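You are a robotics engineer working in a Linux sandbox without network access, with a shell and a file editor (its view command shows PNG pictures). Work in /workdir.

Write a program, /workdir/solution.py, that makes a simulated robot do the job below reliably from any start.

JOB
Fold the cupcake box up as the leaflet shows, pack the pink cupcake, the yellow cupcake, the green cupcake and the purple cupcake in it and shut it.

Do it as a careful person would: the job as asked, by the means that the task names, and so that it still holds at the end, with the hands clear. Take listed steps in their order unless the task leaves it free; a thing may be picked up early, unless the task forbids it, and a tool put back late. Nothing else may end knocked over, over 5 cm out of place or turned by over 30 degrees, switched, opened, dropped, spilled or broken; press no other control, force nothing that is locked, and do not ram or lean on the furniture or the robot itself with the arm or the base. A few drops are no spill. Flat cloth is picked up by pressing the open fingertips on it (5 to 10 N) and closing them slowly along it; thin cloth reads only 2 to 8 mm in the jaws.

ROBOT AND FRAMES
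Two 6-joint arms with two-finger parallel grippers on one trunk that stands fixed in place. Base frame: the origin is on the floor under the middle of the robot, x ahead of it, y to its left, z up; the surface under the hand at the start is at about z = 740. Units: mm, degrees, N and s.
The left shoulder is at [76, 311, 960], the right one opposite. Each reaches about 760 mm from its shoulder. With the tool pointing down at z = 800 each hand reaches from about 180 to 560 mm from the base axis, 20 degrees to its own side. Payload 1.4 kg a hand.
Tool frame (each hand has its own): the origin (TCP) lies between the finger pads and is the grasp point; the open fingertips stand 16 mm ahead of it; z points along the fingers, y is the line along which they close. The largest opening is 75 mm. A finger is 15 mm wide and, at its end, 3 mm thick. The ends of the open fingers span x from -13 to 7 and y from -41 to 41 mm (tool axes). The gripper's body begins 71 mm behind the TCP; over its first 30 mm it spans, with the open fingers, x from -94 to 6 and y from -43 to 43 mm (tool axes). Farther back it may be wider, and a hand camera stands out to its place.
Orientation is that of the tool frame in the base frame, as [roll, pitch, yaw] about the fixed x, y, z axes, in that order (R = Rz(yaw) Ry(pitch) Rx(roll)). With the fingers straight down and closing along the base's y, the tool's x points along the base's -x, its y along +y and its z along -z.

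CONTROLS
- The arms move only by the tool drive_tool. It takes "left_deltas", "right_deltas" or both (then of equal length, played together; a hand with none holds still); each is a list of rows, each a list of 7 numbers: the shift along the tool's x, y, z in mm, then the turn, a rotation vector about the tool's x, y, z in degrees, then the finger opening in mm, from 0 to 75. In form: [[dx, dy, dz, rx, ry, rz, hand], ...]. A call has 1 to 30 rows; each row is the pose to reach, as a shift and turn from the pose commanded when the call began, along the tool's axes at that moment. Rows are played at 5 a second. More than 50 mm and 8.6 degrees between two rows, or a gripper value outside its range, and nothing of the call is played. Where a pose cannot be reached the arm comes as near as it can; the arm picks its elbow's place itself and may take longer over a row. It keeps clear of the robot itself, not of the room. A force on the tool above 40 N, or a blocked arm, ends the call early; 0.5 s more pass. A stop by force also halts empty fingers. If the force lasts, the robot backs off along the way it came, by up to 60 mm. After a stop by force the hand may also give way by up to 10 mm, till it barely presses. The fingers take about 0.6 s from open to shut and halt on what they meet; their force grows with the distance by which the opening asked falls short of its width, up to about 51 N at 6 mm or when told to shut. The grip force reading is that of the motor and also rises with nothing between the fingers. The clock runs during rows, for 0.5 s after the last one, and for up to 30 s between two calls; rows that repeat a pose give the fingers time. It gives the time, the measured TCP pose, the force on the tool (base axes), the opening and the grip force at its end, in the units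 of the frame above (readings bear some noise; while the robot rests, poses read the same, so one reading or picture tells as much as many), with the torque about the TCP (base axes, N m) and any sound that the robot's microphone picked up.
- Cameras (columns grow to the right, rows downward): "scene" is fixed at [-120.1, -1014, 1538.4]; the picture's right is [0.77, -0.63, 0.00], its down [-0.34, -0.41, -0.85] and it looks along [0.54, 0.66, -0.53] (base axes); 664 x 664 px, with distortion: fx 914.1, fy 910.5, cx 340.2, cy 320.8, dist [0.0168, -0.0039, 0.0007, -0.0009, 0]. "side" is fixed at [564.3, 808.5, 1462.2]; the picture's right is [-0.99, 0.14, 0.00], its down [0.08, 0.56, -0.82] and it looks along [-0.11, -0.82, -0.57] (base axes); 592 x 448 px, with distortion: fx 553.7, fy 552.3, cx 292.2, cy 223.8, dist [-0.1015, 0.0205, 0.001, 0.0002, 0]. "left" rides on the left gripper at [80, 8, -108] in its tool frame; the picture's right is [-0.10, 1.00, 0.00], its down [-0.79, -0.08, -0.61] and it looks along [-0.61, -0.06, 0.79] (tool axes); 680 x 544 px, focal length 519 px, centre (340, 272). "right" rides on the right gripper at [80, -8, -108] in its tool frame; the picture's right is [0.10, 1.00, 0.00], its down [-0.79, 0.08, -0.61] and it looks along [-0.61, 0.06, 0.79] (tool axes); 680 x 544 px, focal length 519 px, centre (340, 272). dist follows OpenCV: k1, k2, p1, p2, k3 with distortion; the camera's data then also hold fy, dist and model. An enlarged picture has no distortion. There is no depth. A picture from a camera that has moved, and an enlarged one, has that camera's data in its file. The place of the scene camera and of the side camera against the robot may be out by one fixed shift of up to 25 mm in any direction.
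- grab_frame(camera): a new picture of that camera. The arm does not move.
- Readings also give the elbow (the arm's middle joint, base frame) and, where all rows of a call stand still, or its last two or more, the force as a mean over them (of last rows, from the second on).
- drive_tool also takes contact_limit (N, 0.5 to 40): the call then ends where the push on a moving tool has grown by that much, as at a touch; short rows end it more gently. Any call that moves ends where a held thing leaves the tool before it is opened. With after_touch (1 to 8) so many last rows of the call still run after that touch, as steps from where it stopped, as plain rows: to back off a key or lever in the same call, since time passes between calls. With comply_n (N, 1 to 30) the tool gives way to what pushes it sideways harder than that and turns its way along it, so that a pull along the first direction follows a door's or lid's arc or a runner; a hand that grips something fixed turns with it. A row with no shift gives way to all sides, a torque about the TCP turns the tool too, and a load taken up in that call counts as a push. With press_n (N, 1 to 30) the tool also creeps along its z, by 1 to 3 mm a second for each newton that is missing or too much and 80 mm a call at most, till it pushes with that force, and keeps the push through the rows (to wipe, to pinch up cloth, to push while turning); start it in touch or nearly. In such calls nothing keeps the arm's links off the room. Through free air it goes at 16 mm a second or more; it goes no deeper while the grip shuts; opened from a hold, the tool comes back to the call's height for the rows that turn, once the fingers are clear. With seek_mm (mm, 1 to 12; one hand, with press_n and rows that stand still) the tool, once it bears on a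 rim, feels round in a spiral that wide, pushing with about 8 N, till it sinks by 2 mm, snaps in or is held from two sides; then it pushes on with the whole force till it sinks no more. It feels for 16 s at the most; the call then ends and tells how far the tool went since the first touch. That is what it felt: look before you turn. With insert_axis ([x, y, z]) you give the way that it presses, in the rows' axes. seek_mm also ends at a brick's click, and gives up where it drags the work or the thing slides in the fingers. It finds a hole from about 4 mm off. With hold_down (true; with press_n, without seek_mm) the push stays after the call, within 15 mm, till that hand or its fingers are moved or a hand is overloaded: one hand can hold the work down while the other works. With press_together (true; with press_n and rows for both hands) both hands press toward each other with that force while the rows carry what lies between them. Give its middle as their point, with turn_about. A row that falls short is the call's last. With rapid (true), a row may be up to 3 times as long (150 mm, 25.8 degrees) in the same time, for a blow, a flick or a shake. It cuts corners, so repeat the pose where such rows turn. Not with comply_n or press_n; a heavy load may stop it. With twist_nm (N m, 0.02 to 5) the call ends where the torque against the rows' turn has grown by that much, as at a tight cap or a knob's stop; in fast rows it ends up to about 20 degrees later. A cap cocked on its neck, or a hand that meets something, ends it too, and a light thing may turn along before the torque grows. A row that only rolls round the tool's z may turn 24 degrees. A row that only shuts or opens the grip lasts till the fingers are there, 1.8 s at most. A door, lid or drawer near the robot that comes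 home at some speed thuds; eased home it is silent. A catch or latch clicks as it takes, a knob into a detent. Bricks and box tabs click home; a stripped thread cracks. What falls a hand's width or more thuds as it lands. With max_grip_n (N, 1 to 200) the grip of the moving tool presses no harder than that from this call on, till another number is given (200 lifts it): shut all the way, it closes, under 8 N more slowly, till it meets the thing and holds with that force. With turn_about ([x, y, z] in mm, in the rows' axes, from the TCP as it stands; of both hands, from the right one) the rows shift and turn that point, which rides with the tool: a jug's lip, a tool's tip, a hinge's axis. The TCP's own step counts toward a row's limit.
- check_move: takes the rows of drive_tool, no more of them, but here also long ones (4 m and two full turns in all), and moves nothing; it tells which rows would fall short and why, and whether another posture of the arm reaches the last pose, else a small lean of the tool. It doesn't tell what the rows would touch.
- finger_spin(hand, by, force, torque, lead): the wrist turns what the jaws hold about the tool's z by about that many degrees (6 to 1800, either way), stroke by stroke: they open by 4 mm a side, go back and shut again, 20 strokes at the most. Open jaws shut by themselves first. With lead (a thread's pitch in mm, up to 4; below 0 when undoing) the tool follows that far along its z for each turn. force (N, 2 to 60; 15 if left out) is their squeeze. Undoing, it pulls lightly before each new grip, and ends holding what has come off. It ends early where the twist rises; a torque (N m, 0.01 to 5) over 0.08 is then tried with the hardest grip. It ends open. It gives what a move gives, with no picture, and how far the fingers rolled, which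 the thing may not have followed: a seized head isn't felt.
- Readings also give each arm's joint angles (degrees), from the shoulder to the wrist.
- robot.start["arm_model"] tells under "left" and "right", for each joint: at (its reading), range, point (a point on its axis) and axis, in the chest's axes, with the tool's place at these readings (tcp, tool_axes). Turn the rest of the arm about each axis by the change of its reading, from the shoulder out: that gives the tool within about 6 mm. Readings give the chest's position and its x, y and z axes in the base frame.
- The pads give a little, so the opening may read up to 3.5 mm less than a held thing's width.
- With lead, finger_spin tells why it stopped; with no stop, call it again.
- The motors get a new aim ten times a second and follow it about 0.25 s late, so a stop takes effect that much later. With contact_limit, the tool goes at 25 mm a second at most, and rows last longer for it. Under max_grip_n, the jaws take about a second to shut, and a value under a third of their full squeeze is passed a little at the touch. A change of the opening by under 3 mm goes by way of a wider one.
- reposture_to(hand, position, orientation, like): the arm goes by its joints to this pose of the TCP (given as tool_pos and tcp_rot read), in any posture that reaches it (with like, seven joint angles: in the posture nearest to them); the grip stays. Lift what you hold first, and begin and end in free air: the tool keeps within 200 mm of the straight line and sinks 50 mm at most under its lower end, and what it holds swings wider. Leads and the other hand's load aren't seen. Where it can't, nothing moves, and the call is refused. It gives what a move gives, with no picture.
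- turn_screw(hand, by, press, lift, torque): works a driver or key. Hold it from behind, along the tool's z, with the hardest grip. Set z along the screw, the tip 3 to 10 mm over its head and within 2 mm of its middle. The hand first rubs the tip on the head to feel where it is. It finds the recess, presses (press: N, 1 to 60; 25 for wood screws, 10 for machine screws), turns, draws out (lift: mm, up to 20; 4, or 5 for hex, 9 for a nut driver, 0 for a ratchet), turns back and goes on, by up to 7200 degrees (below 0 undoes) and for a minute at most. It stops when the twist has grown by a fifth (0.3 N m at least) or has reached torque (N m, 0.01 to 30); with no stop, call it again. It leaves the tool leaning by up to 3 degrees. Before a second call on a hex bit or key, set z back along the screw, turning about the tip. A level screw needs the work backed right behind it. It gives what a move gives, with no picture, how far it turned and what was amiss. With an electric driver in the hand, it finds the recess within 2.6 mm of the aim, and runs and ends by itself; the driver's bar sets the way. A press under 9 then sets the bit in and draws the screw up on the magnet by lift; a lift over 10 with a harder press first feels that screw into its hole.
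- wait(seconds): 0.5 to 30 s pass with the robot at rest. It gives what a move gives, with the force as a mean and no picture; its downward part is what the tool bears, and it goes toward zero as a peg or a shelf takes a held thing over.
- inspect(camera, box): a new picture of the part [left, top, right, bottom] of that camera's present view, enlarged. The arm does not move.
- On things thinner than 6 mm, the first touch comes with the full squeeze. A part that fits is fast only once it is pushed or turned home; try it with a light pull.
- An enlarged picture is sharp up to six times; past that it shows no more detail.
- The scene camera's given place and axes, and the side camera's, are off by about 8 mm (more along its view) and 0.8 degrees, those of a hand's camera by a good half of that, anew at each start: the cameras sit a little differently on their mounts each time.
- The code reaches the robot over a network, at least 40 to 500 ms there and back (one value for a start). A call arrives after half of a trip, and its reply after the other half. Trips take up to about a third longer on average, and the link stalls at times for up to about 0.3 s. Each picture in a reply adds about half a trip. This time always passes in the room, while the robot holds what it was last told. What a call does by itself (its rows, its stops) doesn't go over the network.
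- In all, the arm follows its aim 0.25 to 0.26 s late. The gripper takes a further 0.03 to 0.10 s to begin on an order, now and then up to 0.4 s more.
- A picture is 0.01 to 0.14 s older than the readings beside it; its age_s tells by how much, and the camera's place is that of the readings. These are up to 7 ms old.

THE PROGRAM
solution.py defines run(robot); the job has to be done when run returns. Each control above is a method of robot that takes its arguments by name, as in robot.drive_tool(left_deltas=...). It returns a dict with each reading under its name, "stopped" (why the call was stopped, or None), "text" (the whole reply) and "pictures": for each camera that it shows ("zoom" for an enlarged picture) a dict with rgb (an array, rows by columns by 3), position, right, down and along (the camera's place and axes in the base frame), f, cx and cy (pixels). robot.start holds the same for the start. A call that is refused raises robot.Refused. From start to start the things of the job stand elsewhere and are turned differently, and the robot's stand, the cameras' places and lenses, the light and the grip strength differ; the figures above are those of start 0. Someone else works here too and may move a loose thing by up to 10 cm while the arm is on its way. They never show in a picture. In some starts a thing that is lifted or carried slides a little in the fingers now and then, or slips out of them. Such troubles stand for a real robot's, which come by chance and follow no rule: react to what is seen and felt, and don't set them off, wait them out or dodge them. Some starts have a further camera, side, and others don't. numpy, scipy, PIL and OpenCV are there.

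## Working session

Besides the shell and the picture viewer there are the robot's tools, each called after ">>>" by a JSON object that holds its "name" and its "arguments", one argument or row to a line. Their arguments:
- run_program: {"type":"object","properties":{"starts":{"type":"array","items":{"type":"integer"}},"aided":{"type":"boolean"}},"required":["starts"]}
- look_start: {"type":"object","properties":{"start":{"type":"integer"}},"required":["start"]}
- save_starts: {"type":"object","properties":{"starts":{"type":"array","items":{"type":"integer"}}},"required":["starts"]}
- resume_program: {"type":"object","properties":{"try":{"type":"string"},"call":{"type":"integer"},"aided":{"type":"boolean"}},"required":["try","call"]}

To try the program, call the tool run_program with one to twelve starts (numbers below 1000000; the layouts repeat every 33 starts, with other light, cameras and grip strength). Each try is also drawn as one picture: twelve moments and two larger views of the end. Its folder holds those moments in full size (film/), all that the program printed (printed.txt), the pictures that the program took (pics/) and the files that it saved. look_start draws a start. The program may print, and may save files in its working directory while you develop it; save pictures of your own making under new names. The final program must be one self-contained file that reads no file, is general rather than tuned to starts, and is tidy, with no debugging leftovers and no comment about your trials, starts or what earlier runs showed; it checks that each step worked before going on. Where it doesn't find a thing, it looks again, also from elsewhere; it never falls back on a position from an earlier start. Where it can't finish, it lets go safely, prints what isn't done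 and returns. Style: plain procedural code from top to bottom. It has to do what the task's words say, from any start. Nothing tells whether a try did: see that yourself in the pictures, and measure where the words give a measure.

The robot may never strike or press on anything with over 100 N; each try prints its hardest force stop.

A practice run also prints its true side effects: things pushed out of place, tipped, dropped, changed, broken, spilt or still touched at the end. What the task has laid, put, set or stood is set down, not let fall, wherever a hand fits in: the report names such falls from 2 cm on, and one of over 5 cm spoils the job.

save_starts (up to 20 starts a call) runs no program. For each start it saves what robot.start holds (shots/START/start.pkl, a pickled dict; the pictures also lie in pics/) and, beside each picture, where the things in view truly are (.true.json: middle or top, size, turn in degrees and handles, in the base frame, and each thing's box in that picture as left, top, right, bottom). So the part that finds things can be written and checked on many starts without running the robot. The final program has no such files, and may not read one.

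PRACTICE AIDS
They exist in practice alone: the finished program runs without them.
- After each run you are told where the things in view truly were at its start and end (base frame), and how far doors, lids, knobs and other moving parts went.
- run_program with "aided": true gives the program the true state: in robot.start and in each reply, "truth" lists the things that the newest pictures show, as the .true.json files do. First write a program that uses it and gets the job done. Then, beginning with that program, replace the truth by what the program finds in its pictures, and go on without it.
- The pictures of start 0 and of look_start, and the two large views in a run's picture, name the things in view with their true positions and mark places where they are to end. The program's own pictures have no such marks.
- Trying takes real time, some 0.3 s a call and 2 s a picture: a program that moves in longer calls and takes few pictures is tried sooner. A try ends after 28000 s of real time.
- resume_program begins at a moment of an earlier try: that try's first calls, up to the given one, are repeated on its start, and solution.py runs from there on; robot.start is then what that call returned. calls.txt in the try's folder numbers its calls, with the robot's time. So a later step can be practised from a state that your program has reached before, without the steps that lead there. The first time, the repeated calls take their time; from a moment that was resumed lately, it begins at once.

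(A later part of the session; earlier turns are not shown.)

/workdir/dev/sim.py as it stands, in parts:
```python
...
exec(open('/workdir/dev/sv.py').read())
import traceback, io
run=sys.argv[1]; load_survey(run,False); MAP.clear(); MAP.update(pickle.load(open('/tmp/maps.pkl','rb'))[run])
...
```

```bash
cd /workdir && cat src/f_k_look.py; sleep 30; cat /tmp/sim_out.txt
```

```text
# ---------------------------------------------------------------- watching the box

EDGE_PANEL = np.concatenate([np.full(len(points), i) for i, (points, _) in enumerate(EDGES.values())])
EDGE_POINT, EDGE_OUT = (np.vstack(part) for part in zip(*EDGES.values()))
CARRIES = np.array([[not np.allclose(folded(name, {crease: 90.0}), np.eye(4)) for name in PANELS] for crease in CREASES])
LOWS, HIGHS = (np.array(part)[:, :2] for part in zip(*BOUNDS.values()))
SWING = {"ear": (-45, 125), "side": (-4, 110), "front": (-12, 93), "back": (-12, 93), "lid": (-12, 98)}


def expect(name, angle):
    """Notes where a panel stood before it was worked on, and where it should now stand."""
    BOX["worked"].setdefault(name, BOX["angles"][name])
    BOX["angles"][name] = angle


def doubt_all():
    BOX["worked"] = {**BOX["angles"], **BOX["worked"]}


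def panel_frames(B, angles):
    """The poses of all panels, for the base at B and an array of the creases' angles."""
    frames = {"base": np.broadcast_to(B, angles.shape[:-1] + (4, 4))}
    for name, angle in zip(CREASES, np.moveaxis(angles, -1, 0)):
        panel = PANELS[name]
        R = Rotation.from_rotvec(np.multiply.outer(angle, panel["axis"]), degrees=True).as_matrix()
        frames[name] = frames[panel["parent"]] @ pose(R, panel["crease"] - R @ panel["crease"])
    return np.stack(list(frames.values()), -3)


def edge_view(view, middle):
    """A view at about a pixel a millimetre, with the distance to its nearest edge in each of eight directions."""
    scale = min(1.0, 1.25 * np.linalg.norm(view["C"][:3, 3] - middle) / view["K"][0, 0])
    shrink = np.array([[scale, 0, 0], [0, scale, 0], [0, 0, 1.0]])
    size = [int(length * scale) for length in view["value"].shape[::-1]]

    def small(image):
        return cv2.warpAffine(cv2.GaussianBlur(image.astype(np.float32), (0, 0), 0.4 / scale), shrink[:2], size)

    warm, red = np.moveaxis(view["colour"], -1, 0)
    brown = np.clip((warm - 0.05) / 0.42, 0.0, 1.0) * np.clip(2.0 - (0.4 * warm - red) / 0.042, 0.0, 1.0)
    shade, brown, seen = map(small, (np.log(view["value"] + 12.0), brown, view["seen"]))
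    layers = cv2.GaussianBlur(np.dstack([shade, brown * 0.3, shade * 0]), (0, 0), 0.7)
    dx, dy = ((cv2.Sobel(layers, -1, *order) * 1000).astype(np.int16) for order in ((1, 0), (0, 1)))
    edges = cv2.Canny(dx, dy, 60, 110, L2gradient=True) > 0
    twice = cv2.GaussianBlur(np.dstack([(dx * 1.0 * dx - dy * 1.0 * dy).sum(-1), (2.0 * dx * dy).sum(-1)]), (0, 0), 1.5)
    direction = np.arctan2(twice[..., 1], twice[..., 0]) * 4.0 / np.pi
    distances = [cv2.distanceTransform((~edges | (np.abs((direction - i + 4.0) % 8.0 - 4.0) > 0.9)).astype(np.uint8), cv2.DIST_L2, 3) for i in range(8)]
    return {"camera": view["camera"], "K": shrink @ view["K"], "C": view["C"], "first C": view["C"], "shade": shade, "brown": brown,
            "seen": seen > 0.99, "card": np.clip(4.0 * brown - 2.0, -1.0, 1.0) * (seen > 0.99), "distances": np.array(distances)}


def nearest(image, pixels, layer=...):
    """An image's values at these pixels; zero outside it."""
    height, width = image.shape[-2:]
    columns, rows = np.moveaxis((pixels + 0.5).astype(int), -1, 0)
    return image[layer, rows.clip(0, height - 1), columns.clip(0, width - 1)] * ((rows > 0) & (rows < height) & (columns > 0) & (columns < width))


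def contours(view, frames, picked):
    """The picked points of the panels' edges as a camera sees them, and the way across each edge in the picture.

    Also tells which of them show as an edge, and which of those have no more of the box behind them."""
    eye, own = view["C"][:3, 3], frames[..., EDGE_PANEL[picked], :3, :]
    points, out = (np.einsum("...ij,...j", own[..., :3], local[picked]) for local in (EDGE_POINT, EDGE_OUT))
    points, up = points + own[..., 3], own[..., 2]
    across = np.cross(np.cross(up, out), points - eye)
    length = np.linalg.norm(across, axis=-1, keepdims=True)
    across *= np.where((across * out).sum(-1, keepdims=True) < 0, -1, 1) / length
    points += up * np.tanh(8.0 * (across * up).sum(-1, keepdims=True)) * CARD / 2
    rays = points + 2.5 * across - eye
    distance = np.linalg.norm(rays, axis=-1)
    start = np.einsum("...ij,...i", frames[..., :3, :3], eye - frames[..., :3, 3])[..., None, :]
    local = rays[..., None, :, :] @ frames[..., :3, :3]
    share = (CARD / 2 - start[..., 2]) / (local[..., 2] + 1e-9)
    hits = start[..., :2] + local[..., :2] * share[..., None]
    hit = ((hits > LOWS[:, None] - 1.0) & (hits < HIGHS[:, None] + 1.0)).all(-1) & (np.arange(len(PANELS))[:, None] != EDGE_PANEL[picked])
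    behind = (np.where(hit, share, np.inf).min(-2) - 1.0) * distance
    shown = (behind > 7.0) & (length[..., 0] > 0.4 * distance) & nearest(view["seen"], project(view, points))
    return points, across, shown, np.isinf(behind)


def in_picture(view, points, across):
    pixels = project(view, points)
    normal = project(view, points + across) - pixels
    return pixels, normal, np.round(np.arctan2(normal[..., 1], normal[..., 0]) * 8.0 / np.pi).astype(int) % 8


def taken_pixels(view, frames, picked):
    """For each direction, the pixels near the picked points that show as edges."""
    points, across, shown, _ = contours(view, frames, picked)
    pixels, _, directions = in_picture(view, points[shown], across[shown])
    taken = np.zeros(view["distances"].shape, bool)
    for (column, row), direction in zip(pixels.astype(int), directions):
        taken[(direction + np.arange(-1, 2)) % 8, max(row - 4, 0):row + 6, max(column - 4, 0):column + 6] = True
    return taken


def edge_support(view, frames, picked, taken=None):
    """For each picked point, how well the picture bears out an edge of card there: 0.6 at best, 0 if it is hidden.

    Edges at taken pixels belong to other panels and bear out nothing."""
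    points, across, shown, free = contours(view, frames, picked)
    pixels, normal, direction = in_picture(view, points, across)
    near = np.exp(-0.5 * (nearest(view["distances"], pixels, direction) / 2.0) ** 2)
    if taken is not None:
        near = np.where(nearest(taken, pixels, direction), np.minimum(near, 0.4), near)
    inside, outside = (nearest(view["card"], pixels + normal * way) for way in (-3.5, 3.5))
    return shown * (near - 0.4 + np.minimum(inside, 0.0) + np.minimum(np.where(free, -0.4 * outside, 0.6 * outside), 0.0)), shown


def outline_fit(view, blur, inner, outer):
    """How well pixels just inside and outside the box's outline part card from what lies behind it."""
    card = cv2.GaussianBlur(view["card"], (0, 0), blur)
    return ((nearest(card, inner) - nearest(card, outer)) * nearest(view["seen"], inner) * nearest(view["seen"], outer)).sum(-1)


def outline_points(view, B, angles, margin):
    """Points just inside and just outside the box's outline in a view, in the box's frame."""
    points, across, _, free = contours(view, panel_frames(B, angles), slice(None, None, 3))
    return [apply(inverse(B), (points + across * way)[free]) for way in (-margin, margin)]


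def locate_box(views, place, angles):
    """The place, near this one if it can be, where the box's panels fall on card and its outline on the card's."""
    def pixels(view, points, places):
        spots = laid(points, places)
        return project(view, np.dstack([spots, np.broadcast_to(points[:, 2] + TABLE_Z, spots.shape[:2])]))

    own = panel_frames(np.eye(4), angles)[EDGE_PANEL]
    points = (np.einsum("nij,nj->ni", own[:, :3, :3], EDGE_POINT - 8.0 * EDGE_OUT) + own[:, :3, 3])[::29]
    places = np.indices((27, 55, 36)).reshape(3, -1).T * [20.0, 20.0, 10.0] + [190.0, -600.0, place[2] - 180.0]
    places = places[map_value("table", places) > -40.0]
    cards = [cv2.GaussianBlur(view["card"], (0, 0), 8.0) for view in views]
    score = np.concatenate([sum(nearest(card, pixels(view, points, part)).mean(-1) for view, card in zip(views, cards))
                            for part in np.array_split(places, 30)])
    first = places[(score - 0.25 * np.tanh(way_length(places, place) / 200.0)).argmax()]
    found = []
    for best in (first, place)[:1 + (way_length(first, place) > 30.0)]:
        for size in (7.0, 3.0):
            places = best + (np.indices((11, 11, 7)).reshape(3, -1).T - [5, 5, 3]) * [size, size, 0.4 * size]
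            outlines = [outline_points(view, place_pose(best), angles, size) for view in views]
            score = sum(outline_fit(view, 0.7 * size, *(pixels(view, points, places) for points in outline)) for view, outline in zip(views, outlines))
            best = places[score.argmax()]
        found.append((score.max(), best))
    return max(found, key=lambda entry: entry[0])[1]


def steady_view(view, B, angles):
    """Turns a view's camera till the box's outline lies on the card's."""
    shifts = (np.indices((21, 21)).reshape(2, -1).T - 10.0) * 2.0
    pixels = (project(view, apply(B, points)) + shifts[:, None] for points in outline_points(view, B, angles, 4.0))
    right, down = np.degrees(shifts[(outline_fit(view, 2.5, *pixels) - 0.4 * np.linalg.norm(shifts, axis=1)).argmax()] / view["K"][0, 0])
    view["C"] = view["C"] @ pose(rot([down, -right, 0.0]), NO_FORCE)


def scan_creases(views, B, angles, expected, slack):
    """Swings each loose panel, with what it carries, through its range, and keeps the angle that the pictures bear out best.

    Also tells, for each crease, by how much that angle beats any that is well apart from it."""
    angles, leads = angles.copy(), np.full(len(angles), 99.0)
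    for i in np.flatnonzero((slack > 1.0) & (np.array(CREASES) != "inner")):
        moving, name = CARRIES[i][EDGE_PANEL], CREASES[i]
        every = 1 + moving.sum() // 60
        values = np.r_[angles[i], np.arange(*SWING.get(name.split()[-1], (-6, 112)), 1.2 if name in ("back", "lid") else 2.5)]
        trials = np.where(np.isin(CREASES, [name, "inner"] if name == "rim" else name), values[:, None], angles)
        trials[0] = angles
        frames = panel_frames(B, trials)
        score = every * sum(edge_support(view, frames, np.flatnonzero(moving)[::every], taken_pixels(view, frames[0], ~moving))[0].sum(-1)
                            for view in views)
        score -= 50.0 / slack[i] * np.tanh(np.abs(values - expected[i]) / 20.0)
        score[0] += 2.0
        angles = trials[score.argmax()]
        leads[i] = score.max() - score[np.abs(values - angles[i]) > 9.0].max()
    return angles, leads


def edge_offsets(view, frames, reach):
    """The points at which the box's edges show, the way across, their panels, and how far off the picture has each edge."""
    points, across, shown, free = contours(view, frames, slice(None))
    points, across, free, panels = points[shown], across[shown], free[shown], EDGE_PANEL[shown]
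    span = np.arange(-reach - 1.5, reach + 1.6, 0.5)
    along = np.cross(frames[panels, :3, 2], np.einsum("nij,nj->ni", frames[panels, :3, :3], EDGE_OUT[shown]))
    lines = project(view, points[:, None, None] + across[:, None, None] * span[:, None] + along[:, None, None] * np.array([-1.8, 0, 1.8])[:, None, None])
    brown, shade = (sample(view[layer], lines).mean(1) for layer in ("brown", "shade"))
    rise = np.where(free[:, None], (brown[:, :-4] - brown[:, 4:]) * 0.25, np.abs(shade[:, :-4] - shade[:, 4:]))
    peaks = (rise[:, 1:-1] >= np.maximum(rise[:, :-2], rise[:, 2:])) & (rise[:, 1:-1] > 0.04)
    merit = peaks * np.sqrt(rise[:, 1:-1].clip(0.0)) * np.exp(-(span[3:-3] / reach) ** 2)
    peak = merit.argmax(1)
    before, top, after = (rise[np.arange(len(peak)), peak + i] for i in range(3))
    offsets = span[3:-3][peak] + 0.25 * (before - after) / np.minimum(before - 2.0 * top + after, -1e-6)
    good = peaks.any(1) & nearest(view["seen"], lines[:, 1]).all(1)
    return points[good], across[good], panels[good], offsets[good], free[good]


def settle(views, B, angles, expected, slack, reaches):
    """Fits the base's pose, the creases' angles and a small error of each camera to the edges in the pictures."""
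    count = 6 + len(angles)
    spread = np.concatenate([[50.0, 50.0, 1.0, 0.6, 0.6, 20.0], slack,
                             *(np.repeat([0.5, 0.06] if view["camera"] in FIXED else [4.0, 0.9], 3) for view in views)])
    for reach in reaches:
        frames = panel_frames(B, angles)
        off = [[0.0, 0.0, B[2, 3] - TABLE_Z], np.degrees(np.cross(UP, B[:3, 2])), np.clip(angles - expected, -4.0, 4.0)]
        off += [np.r_[(view["C"] - view["first C"])[:3, 3], rot_vector(view["C"][:3, :3] @ view["first C"][:3, :3].T)] for view in views]
        rows, offsets, trust = [], [], []
        for k, view in enumerate(views):
            points, across, panels, offset, free = edge_offsets(view, frames, reach)
            row = np.zeros((len(points), len(spread)))
            row[:, :6] = np.column_stack([across, np.radians(np.cross(points - B[:3, 3], across))])
            row[:, count + 6 * k:count + 6 * k + 6] = -np.column_stack([across, np.radians(np.cross(points - view["C"][:3, 3], across))])
            for i, (name, frame) in enumerate(zip(CREASES, frames[1:])):
                lever = np.cross(points - apply(frame, PANELS[name]["crease"]), across)
                row[:, 6 + i] = np.radians(lever @ frame[:3, :3] @ PANELS[name]["axis"]) * CARRIES[i][panels]
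            rows.append(row), offsets.append(offset), trust.append(np.where(free, 0.3, 0.1))
        rows, offsets, trust, x = np.vstack(rows), np.concatenate(offsets), np.concatenate(trust), np.zeros(len(spread))
        for _ in range(4):
            weighted = rows.T * trust / (1.0 + ((offsets - rows @ x) / (0.25 * reach)) ** 2)
            normal = weighted @ rows + np.diag(spread ** -2.0)
            x = np.linalg.solve(normal, weighted @ offsets - np.concatenate(off) / spread ** 2)
        B, angles = shift(x[:3]) @ turn(B[:3, 3], x[3:6]) @ B, angles + x[6:count]
        for view, change in zip(views, x[count:].reshape(-1, 6)):
            view["C"] = shift(change[:3]) @ turn(view["C"][:3, 3], change[3:]) @ view["C"]
    return B, angles, np.sqrt(np.diag(np.linalg.inv(normal)))[:count]


def fit_box(views, guess):
    """The share of the box's edges that these views bear out, its place and angles, and the panels still in doubt."""
    expected = np.array([guess[name] for name in CREASES])
    slack = np.array([0.1 if name in BOX["held"] else 8.0 if name in BOX["worked"] else 2.5 for name in CREASES])
    views = [edge_view(view, place_pose(BOX["place"])[:3, 3]) for view in views]
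    B, angles = place_pose(locate_box(views, BOX["place"], expected)), expected; D["coarse"] = B
    for view in views:
        if view["camera"] not in FIXED:
            steady_view(view, B, angles)
    B, angles, _ = settle(views, B, angles, expected, slack, (9.0, 7.0, 5.0))
    for reaches in ((5.0, 4.0, 3.0), (4.0, 3.0, 2.5, 2.5)):
        angles, leads = scan_creases(views, B, angles, expected, slack)
        B, angles, doubts = settle(views, B, angles, expected, slack, reaches)
    support, shown = np.sum([edge_support(view, panel_frames(B, angles), slice(None)) for view in views], axis=0); D["fit"] = (views, B, angles, doubts, support, shown, leads)
    place = np.array([*B[:2, 3], BOX["place"][2] + wrap(bearing(B[:3, 0]) - BOX["place"][2])])
    hidden = {"rim", "inner"} | (set(CREASES) if angles[CREASES.index("lid")] > 75.0 else BOX["held"])
    unsure = [name for name, lead, doubt in zip(CREASES, leads, doubts[6:]) if name in BOX["worked"].keys() - hidden and (lead < 15.0 or doubt > 1.6)]
    return support.sum() / (shown.sum() + 30.0) + 0.4, place, dict(zip(CREASES, angles.tolist())), unsure


def best_fit(views):
    """Fits the box as it should now be and, if that is not borne out, as it was before the work, and as half done."""
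    fits, before = [], {**BOX["angles"], **BOX["worked"]}
    for share in (1.0, 0.0, 0.5):
        fits.append(fit_box(views, {name: before[name] + share * (angle - before[name]) for name, angle in BOX["angles"].items()}))
        if fits[-1][0] > 0.77 or before == BOX["angles"]:
            break
    return max(fits, key=lambda fit: fit[0])


def surroundings(margin):
    points = apply(place_pose(BOX["place"]), box_points(BOX["angles"]))
    return np.vstack([points + way * margin for way in (X, Y, UP / 2, -X, -Y)])


def box_views(robot, target, shunned, margin):
    """Views of the box from all cameras, the hands' from places other than the shunned ones."""
    for hand in SIDE:
        try:
            park(robot, hand, target, shunned)
        except Trouble as trouble:
            print("While looking,", trouble)
    views = [grab(robot, camera) if camera in ARM else enlarge(robot, camera, surroundings(margin)) for camera in CAMERAS]
    return [view for view in views if view is not None]


def look(robot):
    """Finds where the box is and how its panels stand. While that is in doubt, the hands look again from elsewhere."""
    views, target, shunned, margin = [], None, [], 50.0
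    for _ in range(6):
        views += box_views(robot, target, shunned, margin)
        quality, place, angles, unsure = best_fit(views); log("   fit q%.2f" % quality, unsure, "moved %.0f" % way_length(place, BOX["place"])) if unsure or quality < 0.75 or way_length(place, BOX["place"]) > 60.0 else None
        strayed = way_length(place, BOX["place"]) > 60.0
        if quality > 0.5:
            BOX["place"] = place
        if quality < 0.66:
            shunned = [view["C"][:3, 3] for view in views if view["camera"] in ARM] if margin > 50.0 else []
            views, margin = [], 250.0
            doubt_all()
        elif strayed or margin > 50.0:
            views, margin, BOX["angles"] = [], 50.0, angles
        elif unsure and len(views) < 3 * len(CAMERAS):
            shunned = [view["C"][:3, 3] for view in views if view["camera"] in ARM]
            target = apply(place_pose(place), box_points(angles, unsure).mean(0))
        else:
            BOX["angles"], BOX["worked"] = angles, {}
            return
    raise Trouble("the box is not to be seen")
107_start23 Traceback (most recent call last):
  File "/workdir/dev/sim.py", line 40, in <module>
    for what,f in STAGES[1:int(os.environ.get('LAST',9))]: f(None)
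                                                           ~^^^^^^
  File "<string>", line 2044, in fold_sides
  File "<string>", line 1877, in persist
  File "<string>", line 2040, in raise_side
  File "<string>", line 1929, in raise_flap
  File "<string>", line 1892, in bring
NameError: name '_time' is not defined. Did you mean: 'time'?
 rows 431 carries 0 cpu 10
107_start28 Traceback (most recent call last):
  File "/workdir/dev/sim.py", line 40, in <module>
    for what,f in STAGES[1:int(os.environ.get('LAST',9))]: f(None)
                                                           ~^^^^^^
  File "<string>", line 2044, in fold_sides
  File "<string>", line 1877, in persist
  File "<string>", line 2040, in raise_side
  File "<string>", line 1929, in raise_flap
  File "<string>", line 1892, in bring
NameError: name '_time' is not defined. Did you mean: 'time'?
 rows 505 carries 0 cpu 11
```

```bash
cd /workdir && sed -i 's/^import traceback, io/import traceback, io\nimport time as _time\nD=globals().get("D",{})/' dev/sim.py && export OMP_NUM_THREADS=1 OPENBLAS_NUM_THREADS=1; time (echo 107_start23 107_start28 | xargs -n1 -P2 python dev/sim.py); cat /tmp/sim_107_start23.txt | cut -c1-170 | grep -v "way \|best gap" | head -70
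```

```text
107_start23 ok rows 6329 carries 25 cpu 71
107_start28 ok rows 6206 carries 26 cpu 81
aside pink [601.3  92.7 740. ] [580. 280. 740.]
   transfer pink [601.3  92.7 740. ] [580. 280. 740.] left (35, 4, 10) margin 12
      miss [0. 0. 0.]
   detour [0. 0. 0.]
      set, miss [0. 0. 0.]
aside pink [580. 280. 740.] None
aside yellow [513.9  73.3 740. ] [520. 220. 740.]
   transfer yellow [513.9  73.3 740. ] [520. 220. 740.] left (0, -3, 10) margin 12
      miss [0. 0. 0.]
   detour [0. 0. 0.]
      set, miss [0. 0. 0.]
aside yellow [520. 220. 740.] None
aside green [381.3   2.2 740. ] [600. 200. 740.]
   transfer green [381.3   2.2 740. ] [600. 200. 740.] left (24, 2, 10) margin 12
      miss [0. 0. 0.]
   detour [0. 0. 0.]
      set, miss [0. 0. 0.]
aside green [600. 200. 740.] None
aside purple [ 693.3 -127.8  740. ] [460. 160. 740.]
   transfer purple [ 693.3 -127.8  740. ] [460. 160. 740.] right (50, 13, 15) margin 11
      miss [0. 0. 0.]
   detour [0. 0. 0.]
      set, miss [0. 0. 0.]
aside purple [460. 160. 740.] None
== lever_task ('right side', 55.0) t0
   place [ 460. -206.  135.] -> [[480.0, -120.0, 135.0]] 0.3s
   carried 1 [ 471. -121.  134.] for [ 480. -120.  135.]
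== fold_task ('right side', 104.0) t0
   place [ 468. -123.  134.] -> [] 0.2s
== tilt_task ('left side', 55.0) t0
   place [ 469. -119.  134.] -> [[480.0, -80.0, 60.0], [480.0, -80.0, 45.0]] 0.6s
   carried 1 [485. -83.  60.] for [480. -80.  60.]
   carried 1 [484. -80.  44.] for [480. -80.  45.]
== fold_task ('left side', 104.0) t0
   place [480. -81.  44.] -> [] 0.4s
== squeeze_task ('right side', 155.0) t0
   place [476. -82.  44.] -> [[480.0, -80.0, 105.0], [440.0, -240.0, 135.0]] 0.9s
   carried 1 [482. -79. 105.] for [480. -80. 105.]
   carried 1 [ 437. -241.  136.] for [ 440. -240.  135.]
== squeeze_task ('right side', 172.0) t0
   place [ 443. -246.  137.] -> [[440.0, -120.0, 150.0]] 0.4s
   carried 1 [ 445. -117.  150.] for [ 440. -120.  150.]
== squeeze_task ('left side', 155.0) t0
   place [ 444. -111.  152.] -> [[320.0, -40.0, 195.0], [360.0, 80.0, 225.0]] 1.0s
   carried 1 [327. -35. 195.] for [320. -40. 195.]
   carried 1 [355.  80. 226.] for [360.  80. 225.]
== squeeze_task ('left side', 172.0) t0
   place [350.  82. 226.] -> [[440.0, 40.0, 270.0]] 0.8s
   carried 1 [443.  35. 269.] for [440.  40. 270.]
== ear_task ('right back ear', 155.0) t0
   place [441.  31. 271.] -> [[320.0, -40.0, 210.0], [360.0, -80.0, 180.0]] 2.4s
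   carried 1 [318. -39. 210.] for [320. -40. 210.]
   carried 1 [366. -75. 181.] for [360. -80. 180.]
== ear_task ('left back ear', 155.0) t0
   place [358. -75. 181.] -> [] 1.0s
== ear_task ('right front ear', 155.0) t0
   place [362. -77. 183.] -> [[400.0, -80.0, 150.0]] 0.6s
   carried 1 [395. -83. 151.] for [400. -80. 150.]
== ear_task ('left front ear', 155.0) t0
   place [395. -75. 151.] -> [[320.0, -80.0, 165.0]] 0.4s
   carried 1 [317. -82. 164.] for [320. -80. 165.]
== tilt_task ('front', 28.5) t0
   place [312. -79. 164.] -> [[400.0, -80.0, 165.0]] 0.4s
   carried 1 [405. -83. 167.] for [400. -80. 165.]
== roll_task () t0
   place [404. -77. 166.] -> [[400.0, -120.0, 150.0]] 0.8s
   carried 1 [ 397. -119.  151.] for [ 400. -120.  150.]
== rim_task (-76.0, 25.0) t0
   place [ 398. -121.  150.] -> [] 0.4s
== tilt_task ('right wing', 55.0) t0
real	1m21.383s
user	2m31.295s
sys	0m0.725s
```

```bash
cd /workdir && export OMP_NUM_THREADS=1 OPENBLAS_NUM_THREADS=1; time (echo 089_start14 089_start16 089_start18 094_start38 094_start8 094_start13 094_start19 107_start22 107_start24 107_start27 | xargs -n1 -P2 python dev/sim.py)
```

```text
089_start16 Traceback (most recent call last):
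  File "/workdir/dev/sim.py", line 42, in <module>
    for what,f in STAGES[1:int(os.environ.get('LAST',9))]: f(None)
                                                           ~^^^^^^
  File "<string>", line 2044, in fold_sides
  File "<string>", line 1874, in persist
  File "<string>", line 2044, in <lambda>
  File "<string>", line 2027, in leaning_sides
  File "<string>", line 2022, in stands
KeyError: 'squeezed'
 rows 368 carries 0 cpu 7
089_start14 Traceback (most recent call last):
  File "/workdir/dev/sim.py", line 42, in <module>
    for what,f in STAGES[1:int(os.environ.get('LAST',9))]: f(None)
                                                           ~^^^^^^
  File "<string>", line 2044, in fold_sides
  File "<string>", line 1874, in persist
  File "<string>", line 2044, in <lambda>
  File "<string>", line 2027, in leaning_sides
  File "<string>", line 2022, in stands
KeyError: 'squeezed'
 rows 337 carries 0 cpu 9
089_start18 Traceback (most recent call last):
  File "/workdir/dev/sim.py", line 42, in <module>
    for what,f in STAGES[1:int(os.environ.get('LAST',9))]: f(None)
                                                           ~^^^^^^
  File "<string>", line 2044, in fold_sides
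  File "<string>", line 1874, in persist
  File "<string>", line 2044, in <lambda>
  File "<string>", line 2027, in leaning_sides
  File "<string>", line 2022, in stands
KeyError: 'squeezed'
 rows 375 carries 0 cpu 8
094_start38 ok rows 7082 carries 32 cpu 76
094_start8 ok rows 6270 carries 23 cpu 79
094_start13 FAILED fold the sides up it did not work in 22 tries rows 733 carries 1 cpu 27 
     T:there is no room to work on th @fold_task ('left side', 104.0)
094_start19 FAILED fold the sides up it did not work in 22 tries rows 1957 carries 8 cpu 51 
     T:there is no room to work on th @squeeze_task ('left side', 155.0)
107_start22 ok rows 6090 carries 22 cpu 76
107_start24 ok rows 6164 carries 23 cpu 91
107_start27 ok rows 6357 carries 25 cpu 89
real	4m41.688s
user	8m32.196s
sys	0m4.196s
```

```bash
cd /workdir && cat src/d_see.py | sed -n 1,260p
```

```text
# ---------------------------------------------------------------- pictures

CAST = {}  # each camera's colour cast, in log(R/B) and log(R/G), as the grey table shows it
FIXED = {}  # what takes each fixed camera from its given pose to its true one
PLATE = np.array([[x, y, z] for x in (-60.0, 172.0) for y in (-415.0, 415.0) for z in (840.0, 905.0)])


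def robot_mask(view, camera):
    """Where the robot's own plate, mast and arms hide the table."""
    mask = np.zeros(view["value"].shape, np.uint8)
    balls = [(np.array([-25.0, 0.0, z]), 40.0) for z in range(900, 1700, 25)]
    for hand in SIDE.keys() - {camera}:
        T = tool_pose(hand)
        q = joints_at(hand, T)
        links = np.vstack([shoulder(hand) - UP * 50.0, chain(hand, q)[1][1:5]])
        balls += [*zip(arm_balls(hand, q), RADII + 12.0), *((point, 34.0) for point in apply(T, [[x, y, z] for y in (-42, 42) for x, z in ((-5, -10), (-50, -60))]))]
        balls += [(a + (b - a) * t, 50.0) for a, b in zip(links, links[1:]) for t in np.linspace(0.0, 1.0, 10)]
    for point, radius in balls:
        depth = apply(inverse(view["C"]), point)[2]
        if depth > 2.0 * radius:
            cv2.circle(mask, np.round(project(view, point)).astype(int).tolist(), int(radius * view["K"][0, 0] / depth), 1, -1)
    if apply(inverse(view["C"]), PLATE)[:, 2].min() > 50.0:
        cv2.fillConvexPoly(mask, cv2.convexHull(np.round(project(view, PLATE)).astype(np.int32)), 1)
    return mask > 0


def true_camera(camera, given):
    if camera in ARM:
        return corrected(camera, given @ inverse(ARM[camera]["given mount"])) @ ARM[camera]["mount"]
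    return FIXED.get(camera, np.eye(4)) @ given


def lens_of(picture):
    return np.array([[picture["f"], 0, picture["cx"] - 0.5], [0, picture.get("fy", picture["f"]), picture["cy"] - 0.5], [0, 0, 1.0]])


def view_of(picture, camera):
    """A picture without distortion, with its colours measured against grey, and its camera's true pose."""
    K, rgb, given = lens_of(picture), picture["rgb"], camera_pose(picture)
    if picture.get("dist") is not None:
        rgb = cv2.undistort(rgb, K, np.asarray(picture["dist"], float))
    rgb = cv2.GaussianBlur(rgb.astype(np.float32), (0, 0), 0.8) + 2.0
    view = {"camera": camera, "K": K, "given": given, "C": true_camera(camera, given), "rgb": rgb, "value": rgb.mean(-1)}
    view["seen"] = ~robot_mask(view, camera)
    if camera in ARM and ARM[camera]["fingers"] is not None:
        view["seen"] &= ~ARM[camera]["fingers"]
    colour = np.log(rgb[..., :1] / rgb[..., [2, 1]])
    if camera not in CAST:
        middle = cv2.warpPerspective(np.ones((100, 150), np.uint8), table_homography(view, (300, -450), 4.0), rgb.shape[1::-1])
        grey = (np.abs(colour) < [0.27, 0.16]).all(-1) & (view["value"] > 75) & (view["value"] < 200)
        grey = grey & (middle > 0) if (grey & (middle > 0)).sum() > 1500 else grey
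        CAST[camera] = np.median(colour[grey], axis=0) if grey.any() else np.zeros(2)
    view["colour"] = colour - CAST[camera].astype(np.float32)
    warm, red = view["colour"][..., 0], view["colour"][..., 1]
    view["card"] = (warm > 0.3) & (warm < 0.72) & (np.abs(red - 0.4 * warm) < 0.04) & (view["value"] > 35)
    return view


def grab(robot, camera):
    return view_of(robot.grab_frame(camera=camera)["pictures"][camera], camera)


def enlarge(robot, camera, points):
    """An enlarged view of these points from a fixed camera; None if it does not see them."""
    picture = CAMERAS[camera]
    size = np.array(picture["rgb"].shape[1::-1])
    pixels = project({"K": lens_of(picture)}, points, true_camera(camera, camera_pose(picture)))
    low, high = np.clip(pixels.min(0), 0, size), np.clip(pixels.max(0), 0, size)
    if (high - low).min() < 20:
        return None
    return view_of(robot.inspect(camera=camera, box=[int(edge) for edge in (*low, *high)])["pictures"]["zoom"], camera)


def project(view, points, C=None):
    local = apply(inverse(view["C"] if C is None else C), points) @ view["K"].T
    return local[..., :2] / np.maximum(local[..., 2:], 1.0)


def table_homography(view, corner, cell, height=0.0):
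    """Takes a map's column (along y) and row (along x) to the picture's pixels."""
    to_world = np.array([[0, cell, corner[0]], [cell, 0, corner[1]], [0, 0, TABLE_Z + height], [0, 0, 1.0]])
    return view["K"] @ inverse(view["C"])[:3] @ to_world


MAP_CORNER, MAP_CELL, MAP_SHAPE = np.array([-100.0, -900.0]), 4.0, (325, 425)
MAP_POINTS = np.indices(MAP_SHAPE).transpose(1, 2, 0) * MAP_CELL + MAP_CORNER


def from_above(view, image, height=0.0):
    """An image of this view drawn on the map of the table; zero where the camera does not see."""
    H = table_homography(view, MAP_CORNER, MAP_CELL, height)
    rows, columns = np.indices(MAP_SHAPE)
    ahead = H[2, 0] * columns + H[2, 1] * rows + H[2, 2] > 50.0
    return ahead * cv2.warpPerspective(image.astype(np.float32) * view["seen"], H, MAP_SHAPE[::-1],
                                       flags=cv2.INTER_LINEAR | cv2.WARP_INVERSE_MAP)


def sample(image, pixels, outside=0.0):
    return ndimage.map_coordinates(image, [pixels[..., 1], pixels[..., 0]], order=1, cval=outside, output=float)


def best_match(evidence, template, angle, allowed=True):
    """How well a template, turned by the angle, fits a map at best (1 at most), and the place (x, y, turn) where it does."""
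    score = cv2.filter2D(evidence.astype(np.float32), -1, template.astype(np.float32), borderType=cv2.BORDER_CONSTANT) * allowed
    cell = np.unravel_index(score.argmax(), MAP_SHAPE)
    return score[cell] / np.abs(template).sum(), np.r_[MAP_POINTS[cell], angle]


def find_blank(views, near=None, radius=60.0, turns=range(-180, 180, 4)):
    """The place where the flat blank's outline best fits the card in these views, and how well."""
    evidence = np.clip(sum(from_above(v, 2.0 * v["card"] - (v["value"] > 65), CARD) for v in views), -1, 1)
    allowed = near is None or np.linalg.norm(MAP_POINTS - near[:2], axis=-1) < radius
    matches = []
    for angle in turns:
        shape = np.zeros((191, 191), np.uint8)
        for panel in PANELS.values():
            cells = (panel["outline"] @ rot(UP * angle).T)[:, 1::-1] / MAP_CELL + 95
            cv2.fillPoly(shape, [np.round(cells * 16).astype(np.int32)], 1, shift=4)
        inner = shape - cv2.erode(shape, np.ones((13, 13), np.uint8)) * 0.7
        matches.append(best_match(evidence, inner - (cv2.dilate(shape, np.ones((11, 11), np.uint8)) - shape), angle, allowed))
    return max(matches, key=lambda match: match[0])[::-1]


def panel_edges(panel, spacing=4.0):
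    """Points along a flat panel's outline, and the way out at each."""
    points, normals = [], []
    for a, b in zip(panel["outline"], np.roll(panel["outline"], -1, 0)):
        length = np.linalg.norm(b - a)
        for along in np.arange(3.0, length - 2.5, spacing) if length > 9 else []:
            points.append(a + (b - a) * along / length)
            normals.append(np.cross(b - a, UP) / length)
    return np.array(points).reshape(-1, 3), np.array(normals).reshape(-1, 3)


EDGES = {name: panel_edges(panel) for name, panel in PANELS.items()}


def silhouette(view, place, angles):
    mask = np.zeros(view["value"].shape, np.uint8)
    for name, panel in PANELS.items():
        corners = np.vstack([panel["outline"] + UP * CARD / 2, panel["outline"] - UP * CARD / 2])
        pixels = project(view, apply(place_pose(place) @ folded(name, angles), corners))
        cv2.fillConvexPoly(mask, cv2.convexHull(np.round(np.clip(pixels, -3000, 3000) * 16).astype(np.int32)), 1, shift=4)
    return mask


def outline_matches(view, place, angles, reach):
    """Points of the box's silhouette, each with the pixel, within reach, where card gives way to table."""
    mask = silhouette(view, place, angles)
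    warmth = view["rgb"][..., 0] - view["rgb"][..., 2]
    span = np.arange(-reach - 3, reach + 3.1, 0.5)
    matches, expected = {}, 0
    for name, (points, normals) in EDGES.items():
        T = place_pose(place) @ folded(name, angles)
        pixels = project(view, apply(T, points))
        along = project(view, apply(T, points + np.cross(UP, normals))) - pixels
        across = along[:, ::-1] * [1, -1] / np.maximum(np.linalg.norm(along, axis=1, keepdims=True), 1e-6)
        across *= np.where(sample(mask, pixels + 7 * across) > sample(mask, pixels - 7 * across), -1, 1)[:, None]
        outward = ((project(view, apply(T, points + UP)) - pixels) * across).sum(1)
        points = points + np.sign(outward)[:, None] * UP * CARD / 2
        pixels = project(view, apply(T, points))
        line = pixels[:, None] + span[None, :, None] * across[:, None]
        free = (sample(mask, pixels[:, None] + np.linspace(3, max(reach, 9), 4)[None, :, None] * across[:, None]).max(1) < 0.5)
        free &= sample(view["seen"], line[:, ::4]).min(1) > 0.99
        if not free.any():
            continue
        line, points, pixels, across = line[free], points[free], pixels[free], across[free]
        profile = sample(warmth, line)
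        fall = (profile[:, :-4] - profile[:, 4:])[:, 4:-4]
        fall *= (sample(view["card"], line)[:, :-12] > 0.5) & (sample(view["colour"][..., 0], line)[:, 12:] < 0.25)
        peak = np.clip(fall.argmax(1), 1, fall.shape[1] - 2)
        before, top, after = (fall[np.arange(len(peak)), peak + i] for i in (-1, 0, 1))
        offset = span[6:-6][peak] + np.clip(0.25 * (before - after) / np.minimum(before - 2 * top + after, -1e-6), -0.25, 0.25)
        good = top > 7
        matches[name] = (points[good], (pixels + offset[:, None] * across)[good], across[good])
        expected += free.sum()
    return matches, expected


def outline_errors(view, matches, place, angles, C):
    B = place_pose(place)
    return np.concatenate([np.zeros(0)] + [((project(view, apply(B @ folded(name, angles), points), C) - pixels) * across).sum(1)
                                           for name, (points, pixels, across) in matches.items()])


def fit_camera(view, place):
    """Moves the view's camera till the flat blank fits its picture. Returns the matches, or None if it does not fit."""
    for reach in (30, 18, 9, 5, 3):
        matches, expected = outline_matches(view, place, {}, reach)

        def errors(x):
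            C = view["C"] @ pose(rot(x[:3]), x[3:])
            return np.r_[outline_errors(view, matches, place, {}, C), x[:3] * 0.5, x[3:] * 0.1]

        fit = least_squares(errors, np.zeros(6), loss="cauchy", f_scale=max(reach / 8, 0.6))
        view["C"] = view["C"] @ pose(rot(fit.x[:3]), fit.x[3:])
    close = (np.abs(fit.fun[:-6]) < 1.0).sum()
    return matches if close > max(70, 0.55 * expected) else None


def find_fingers(views):
    """The mask of a hand's own open fingers, dark in all its views, and the pixels of their tips."""
    relative = np.max([v["value"] / np.median(v["value"][:180]) for v in views], axis=0)
    dark = ndimage.binary_opening(relative < 0.62, iterations=2)
    mask, tips = np.zeros(dark.shape, np.uint8), []
    for left, right in ((0, 340), (340, 680)):
        labels = ndimage.label(dark[110:420, left:right])[0]
        if not labels.any():
            return None, None
        rows, columns = np.nonzero(labels == np.bincount(labels.ravel())[1:].argmax() + 1)
        pixels = np.stack([columns + left, rows + 110], 1)
        cv2.fillConvexPoly(mask, cv2.convexHull(np.vstack([pixels, [[left * 2, 420]]]).astype(np.int32)), 1)
        tips.append([pixels[rows <= rows.min() + 3, 0].mean(), rows.min() + 109.5])
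    mask[410:] = 1
    return ndimage.binary_dilation(mask, iterations=5), np.array(tips)


def calibrate(sightings, tips, place):
    """Fits each arm's joint offsets, base and camera mount, and the blank's place, to fitted views of the blank."""
    spread = np.array([2.0] * 6 + [0.4] * 3 + [3.5] * 3 + [0.5] * 3 + [8.0, 8.0, 4.0])

    def errors(x):
        out = [x[:36]]
        for hand, values in zip(SIDE, x[:36].reshape(2, 18) * spread):
            arm = ARM[hand]
            arm["offsets"] = values[:6]
            arm["mount"] = arm["given mount"] @ pose(rot(values[6:9]), values[9:12])
            arm["base"] = shift(values[15:]) @ turn(shoulder(hand), values[12:15])
            for view, seen_from in sightings[hand]:
                T = place_pose(place + x[36:]) @ seen_from @ inverse(arm["mount"])
                model = corrected(hand, view["given"] @ inverse(arm["given mount"]))
                out += [(tip_of(T) - tip_of(model)) / 1.5, rot_vector(T[:3, :3] @ model[:3, :3].T) / 0.35]
            if tips[hand] is not None:
                pixels = project(sightings[hand][0][0], [[6.5, -39.0, 16.0], [6.5, 39.0, 16.0]], arm["mount"])
                out.append((pixels - tips[hand]).ravel() / 2.0)
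        return np.concatenate(out)

    x = least_squares(errors, np.zeros(39), loss="soft_l1", f_scale=2.0, max_nfev=25).x
    errors(x)
    return place + x[36:]


def viewpoints(hand, target, distance):
    """Reachable tool poses whose camera sees the target above the fingers."""
    poses = []
    for angle in range(-180, 180, 20):
        for pitch in (-20, 0, 20):
            for roll in (-25, 0, 25):
                T = pose(rot(UP * angle) @ rot(X * roll) @ rot(Y * pitch) @ tool(NO_FORCE, -UP, X)[:3, :3], NO_FORCE)
                poses.append(shift(target - apply(T @ ARM[hand]["mount"], distance * unit([0.0, -0.27, 1.0]))) @ T)
    poses = np.array(poses)
    return poses[reach_margin(hand, poses) > 8.0]
```

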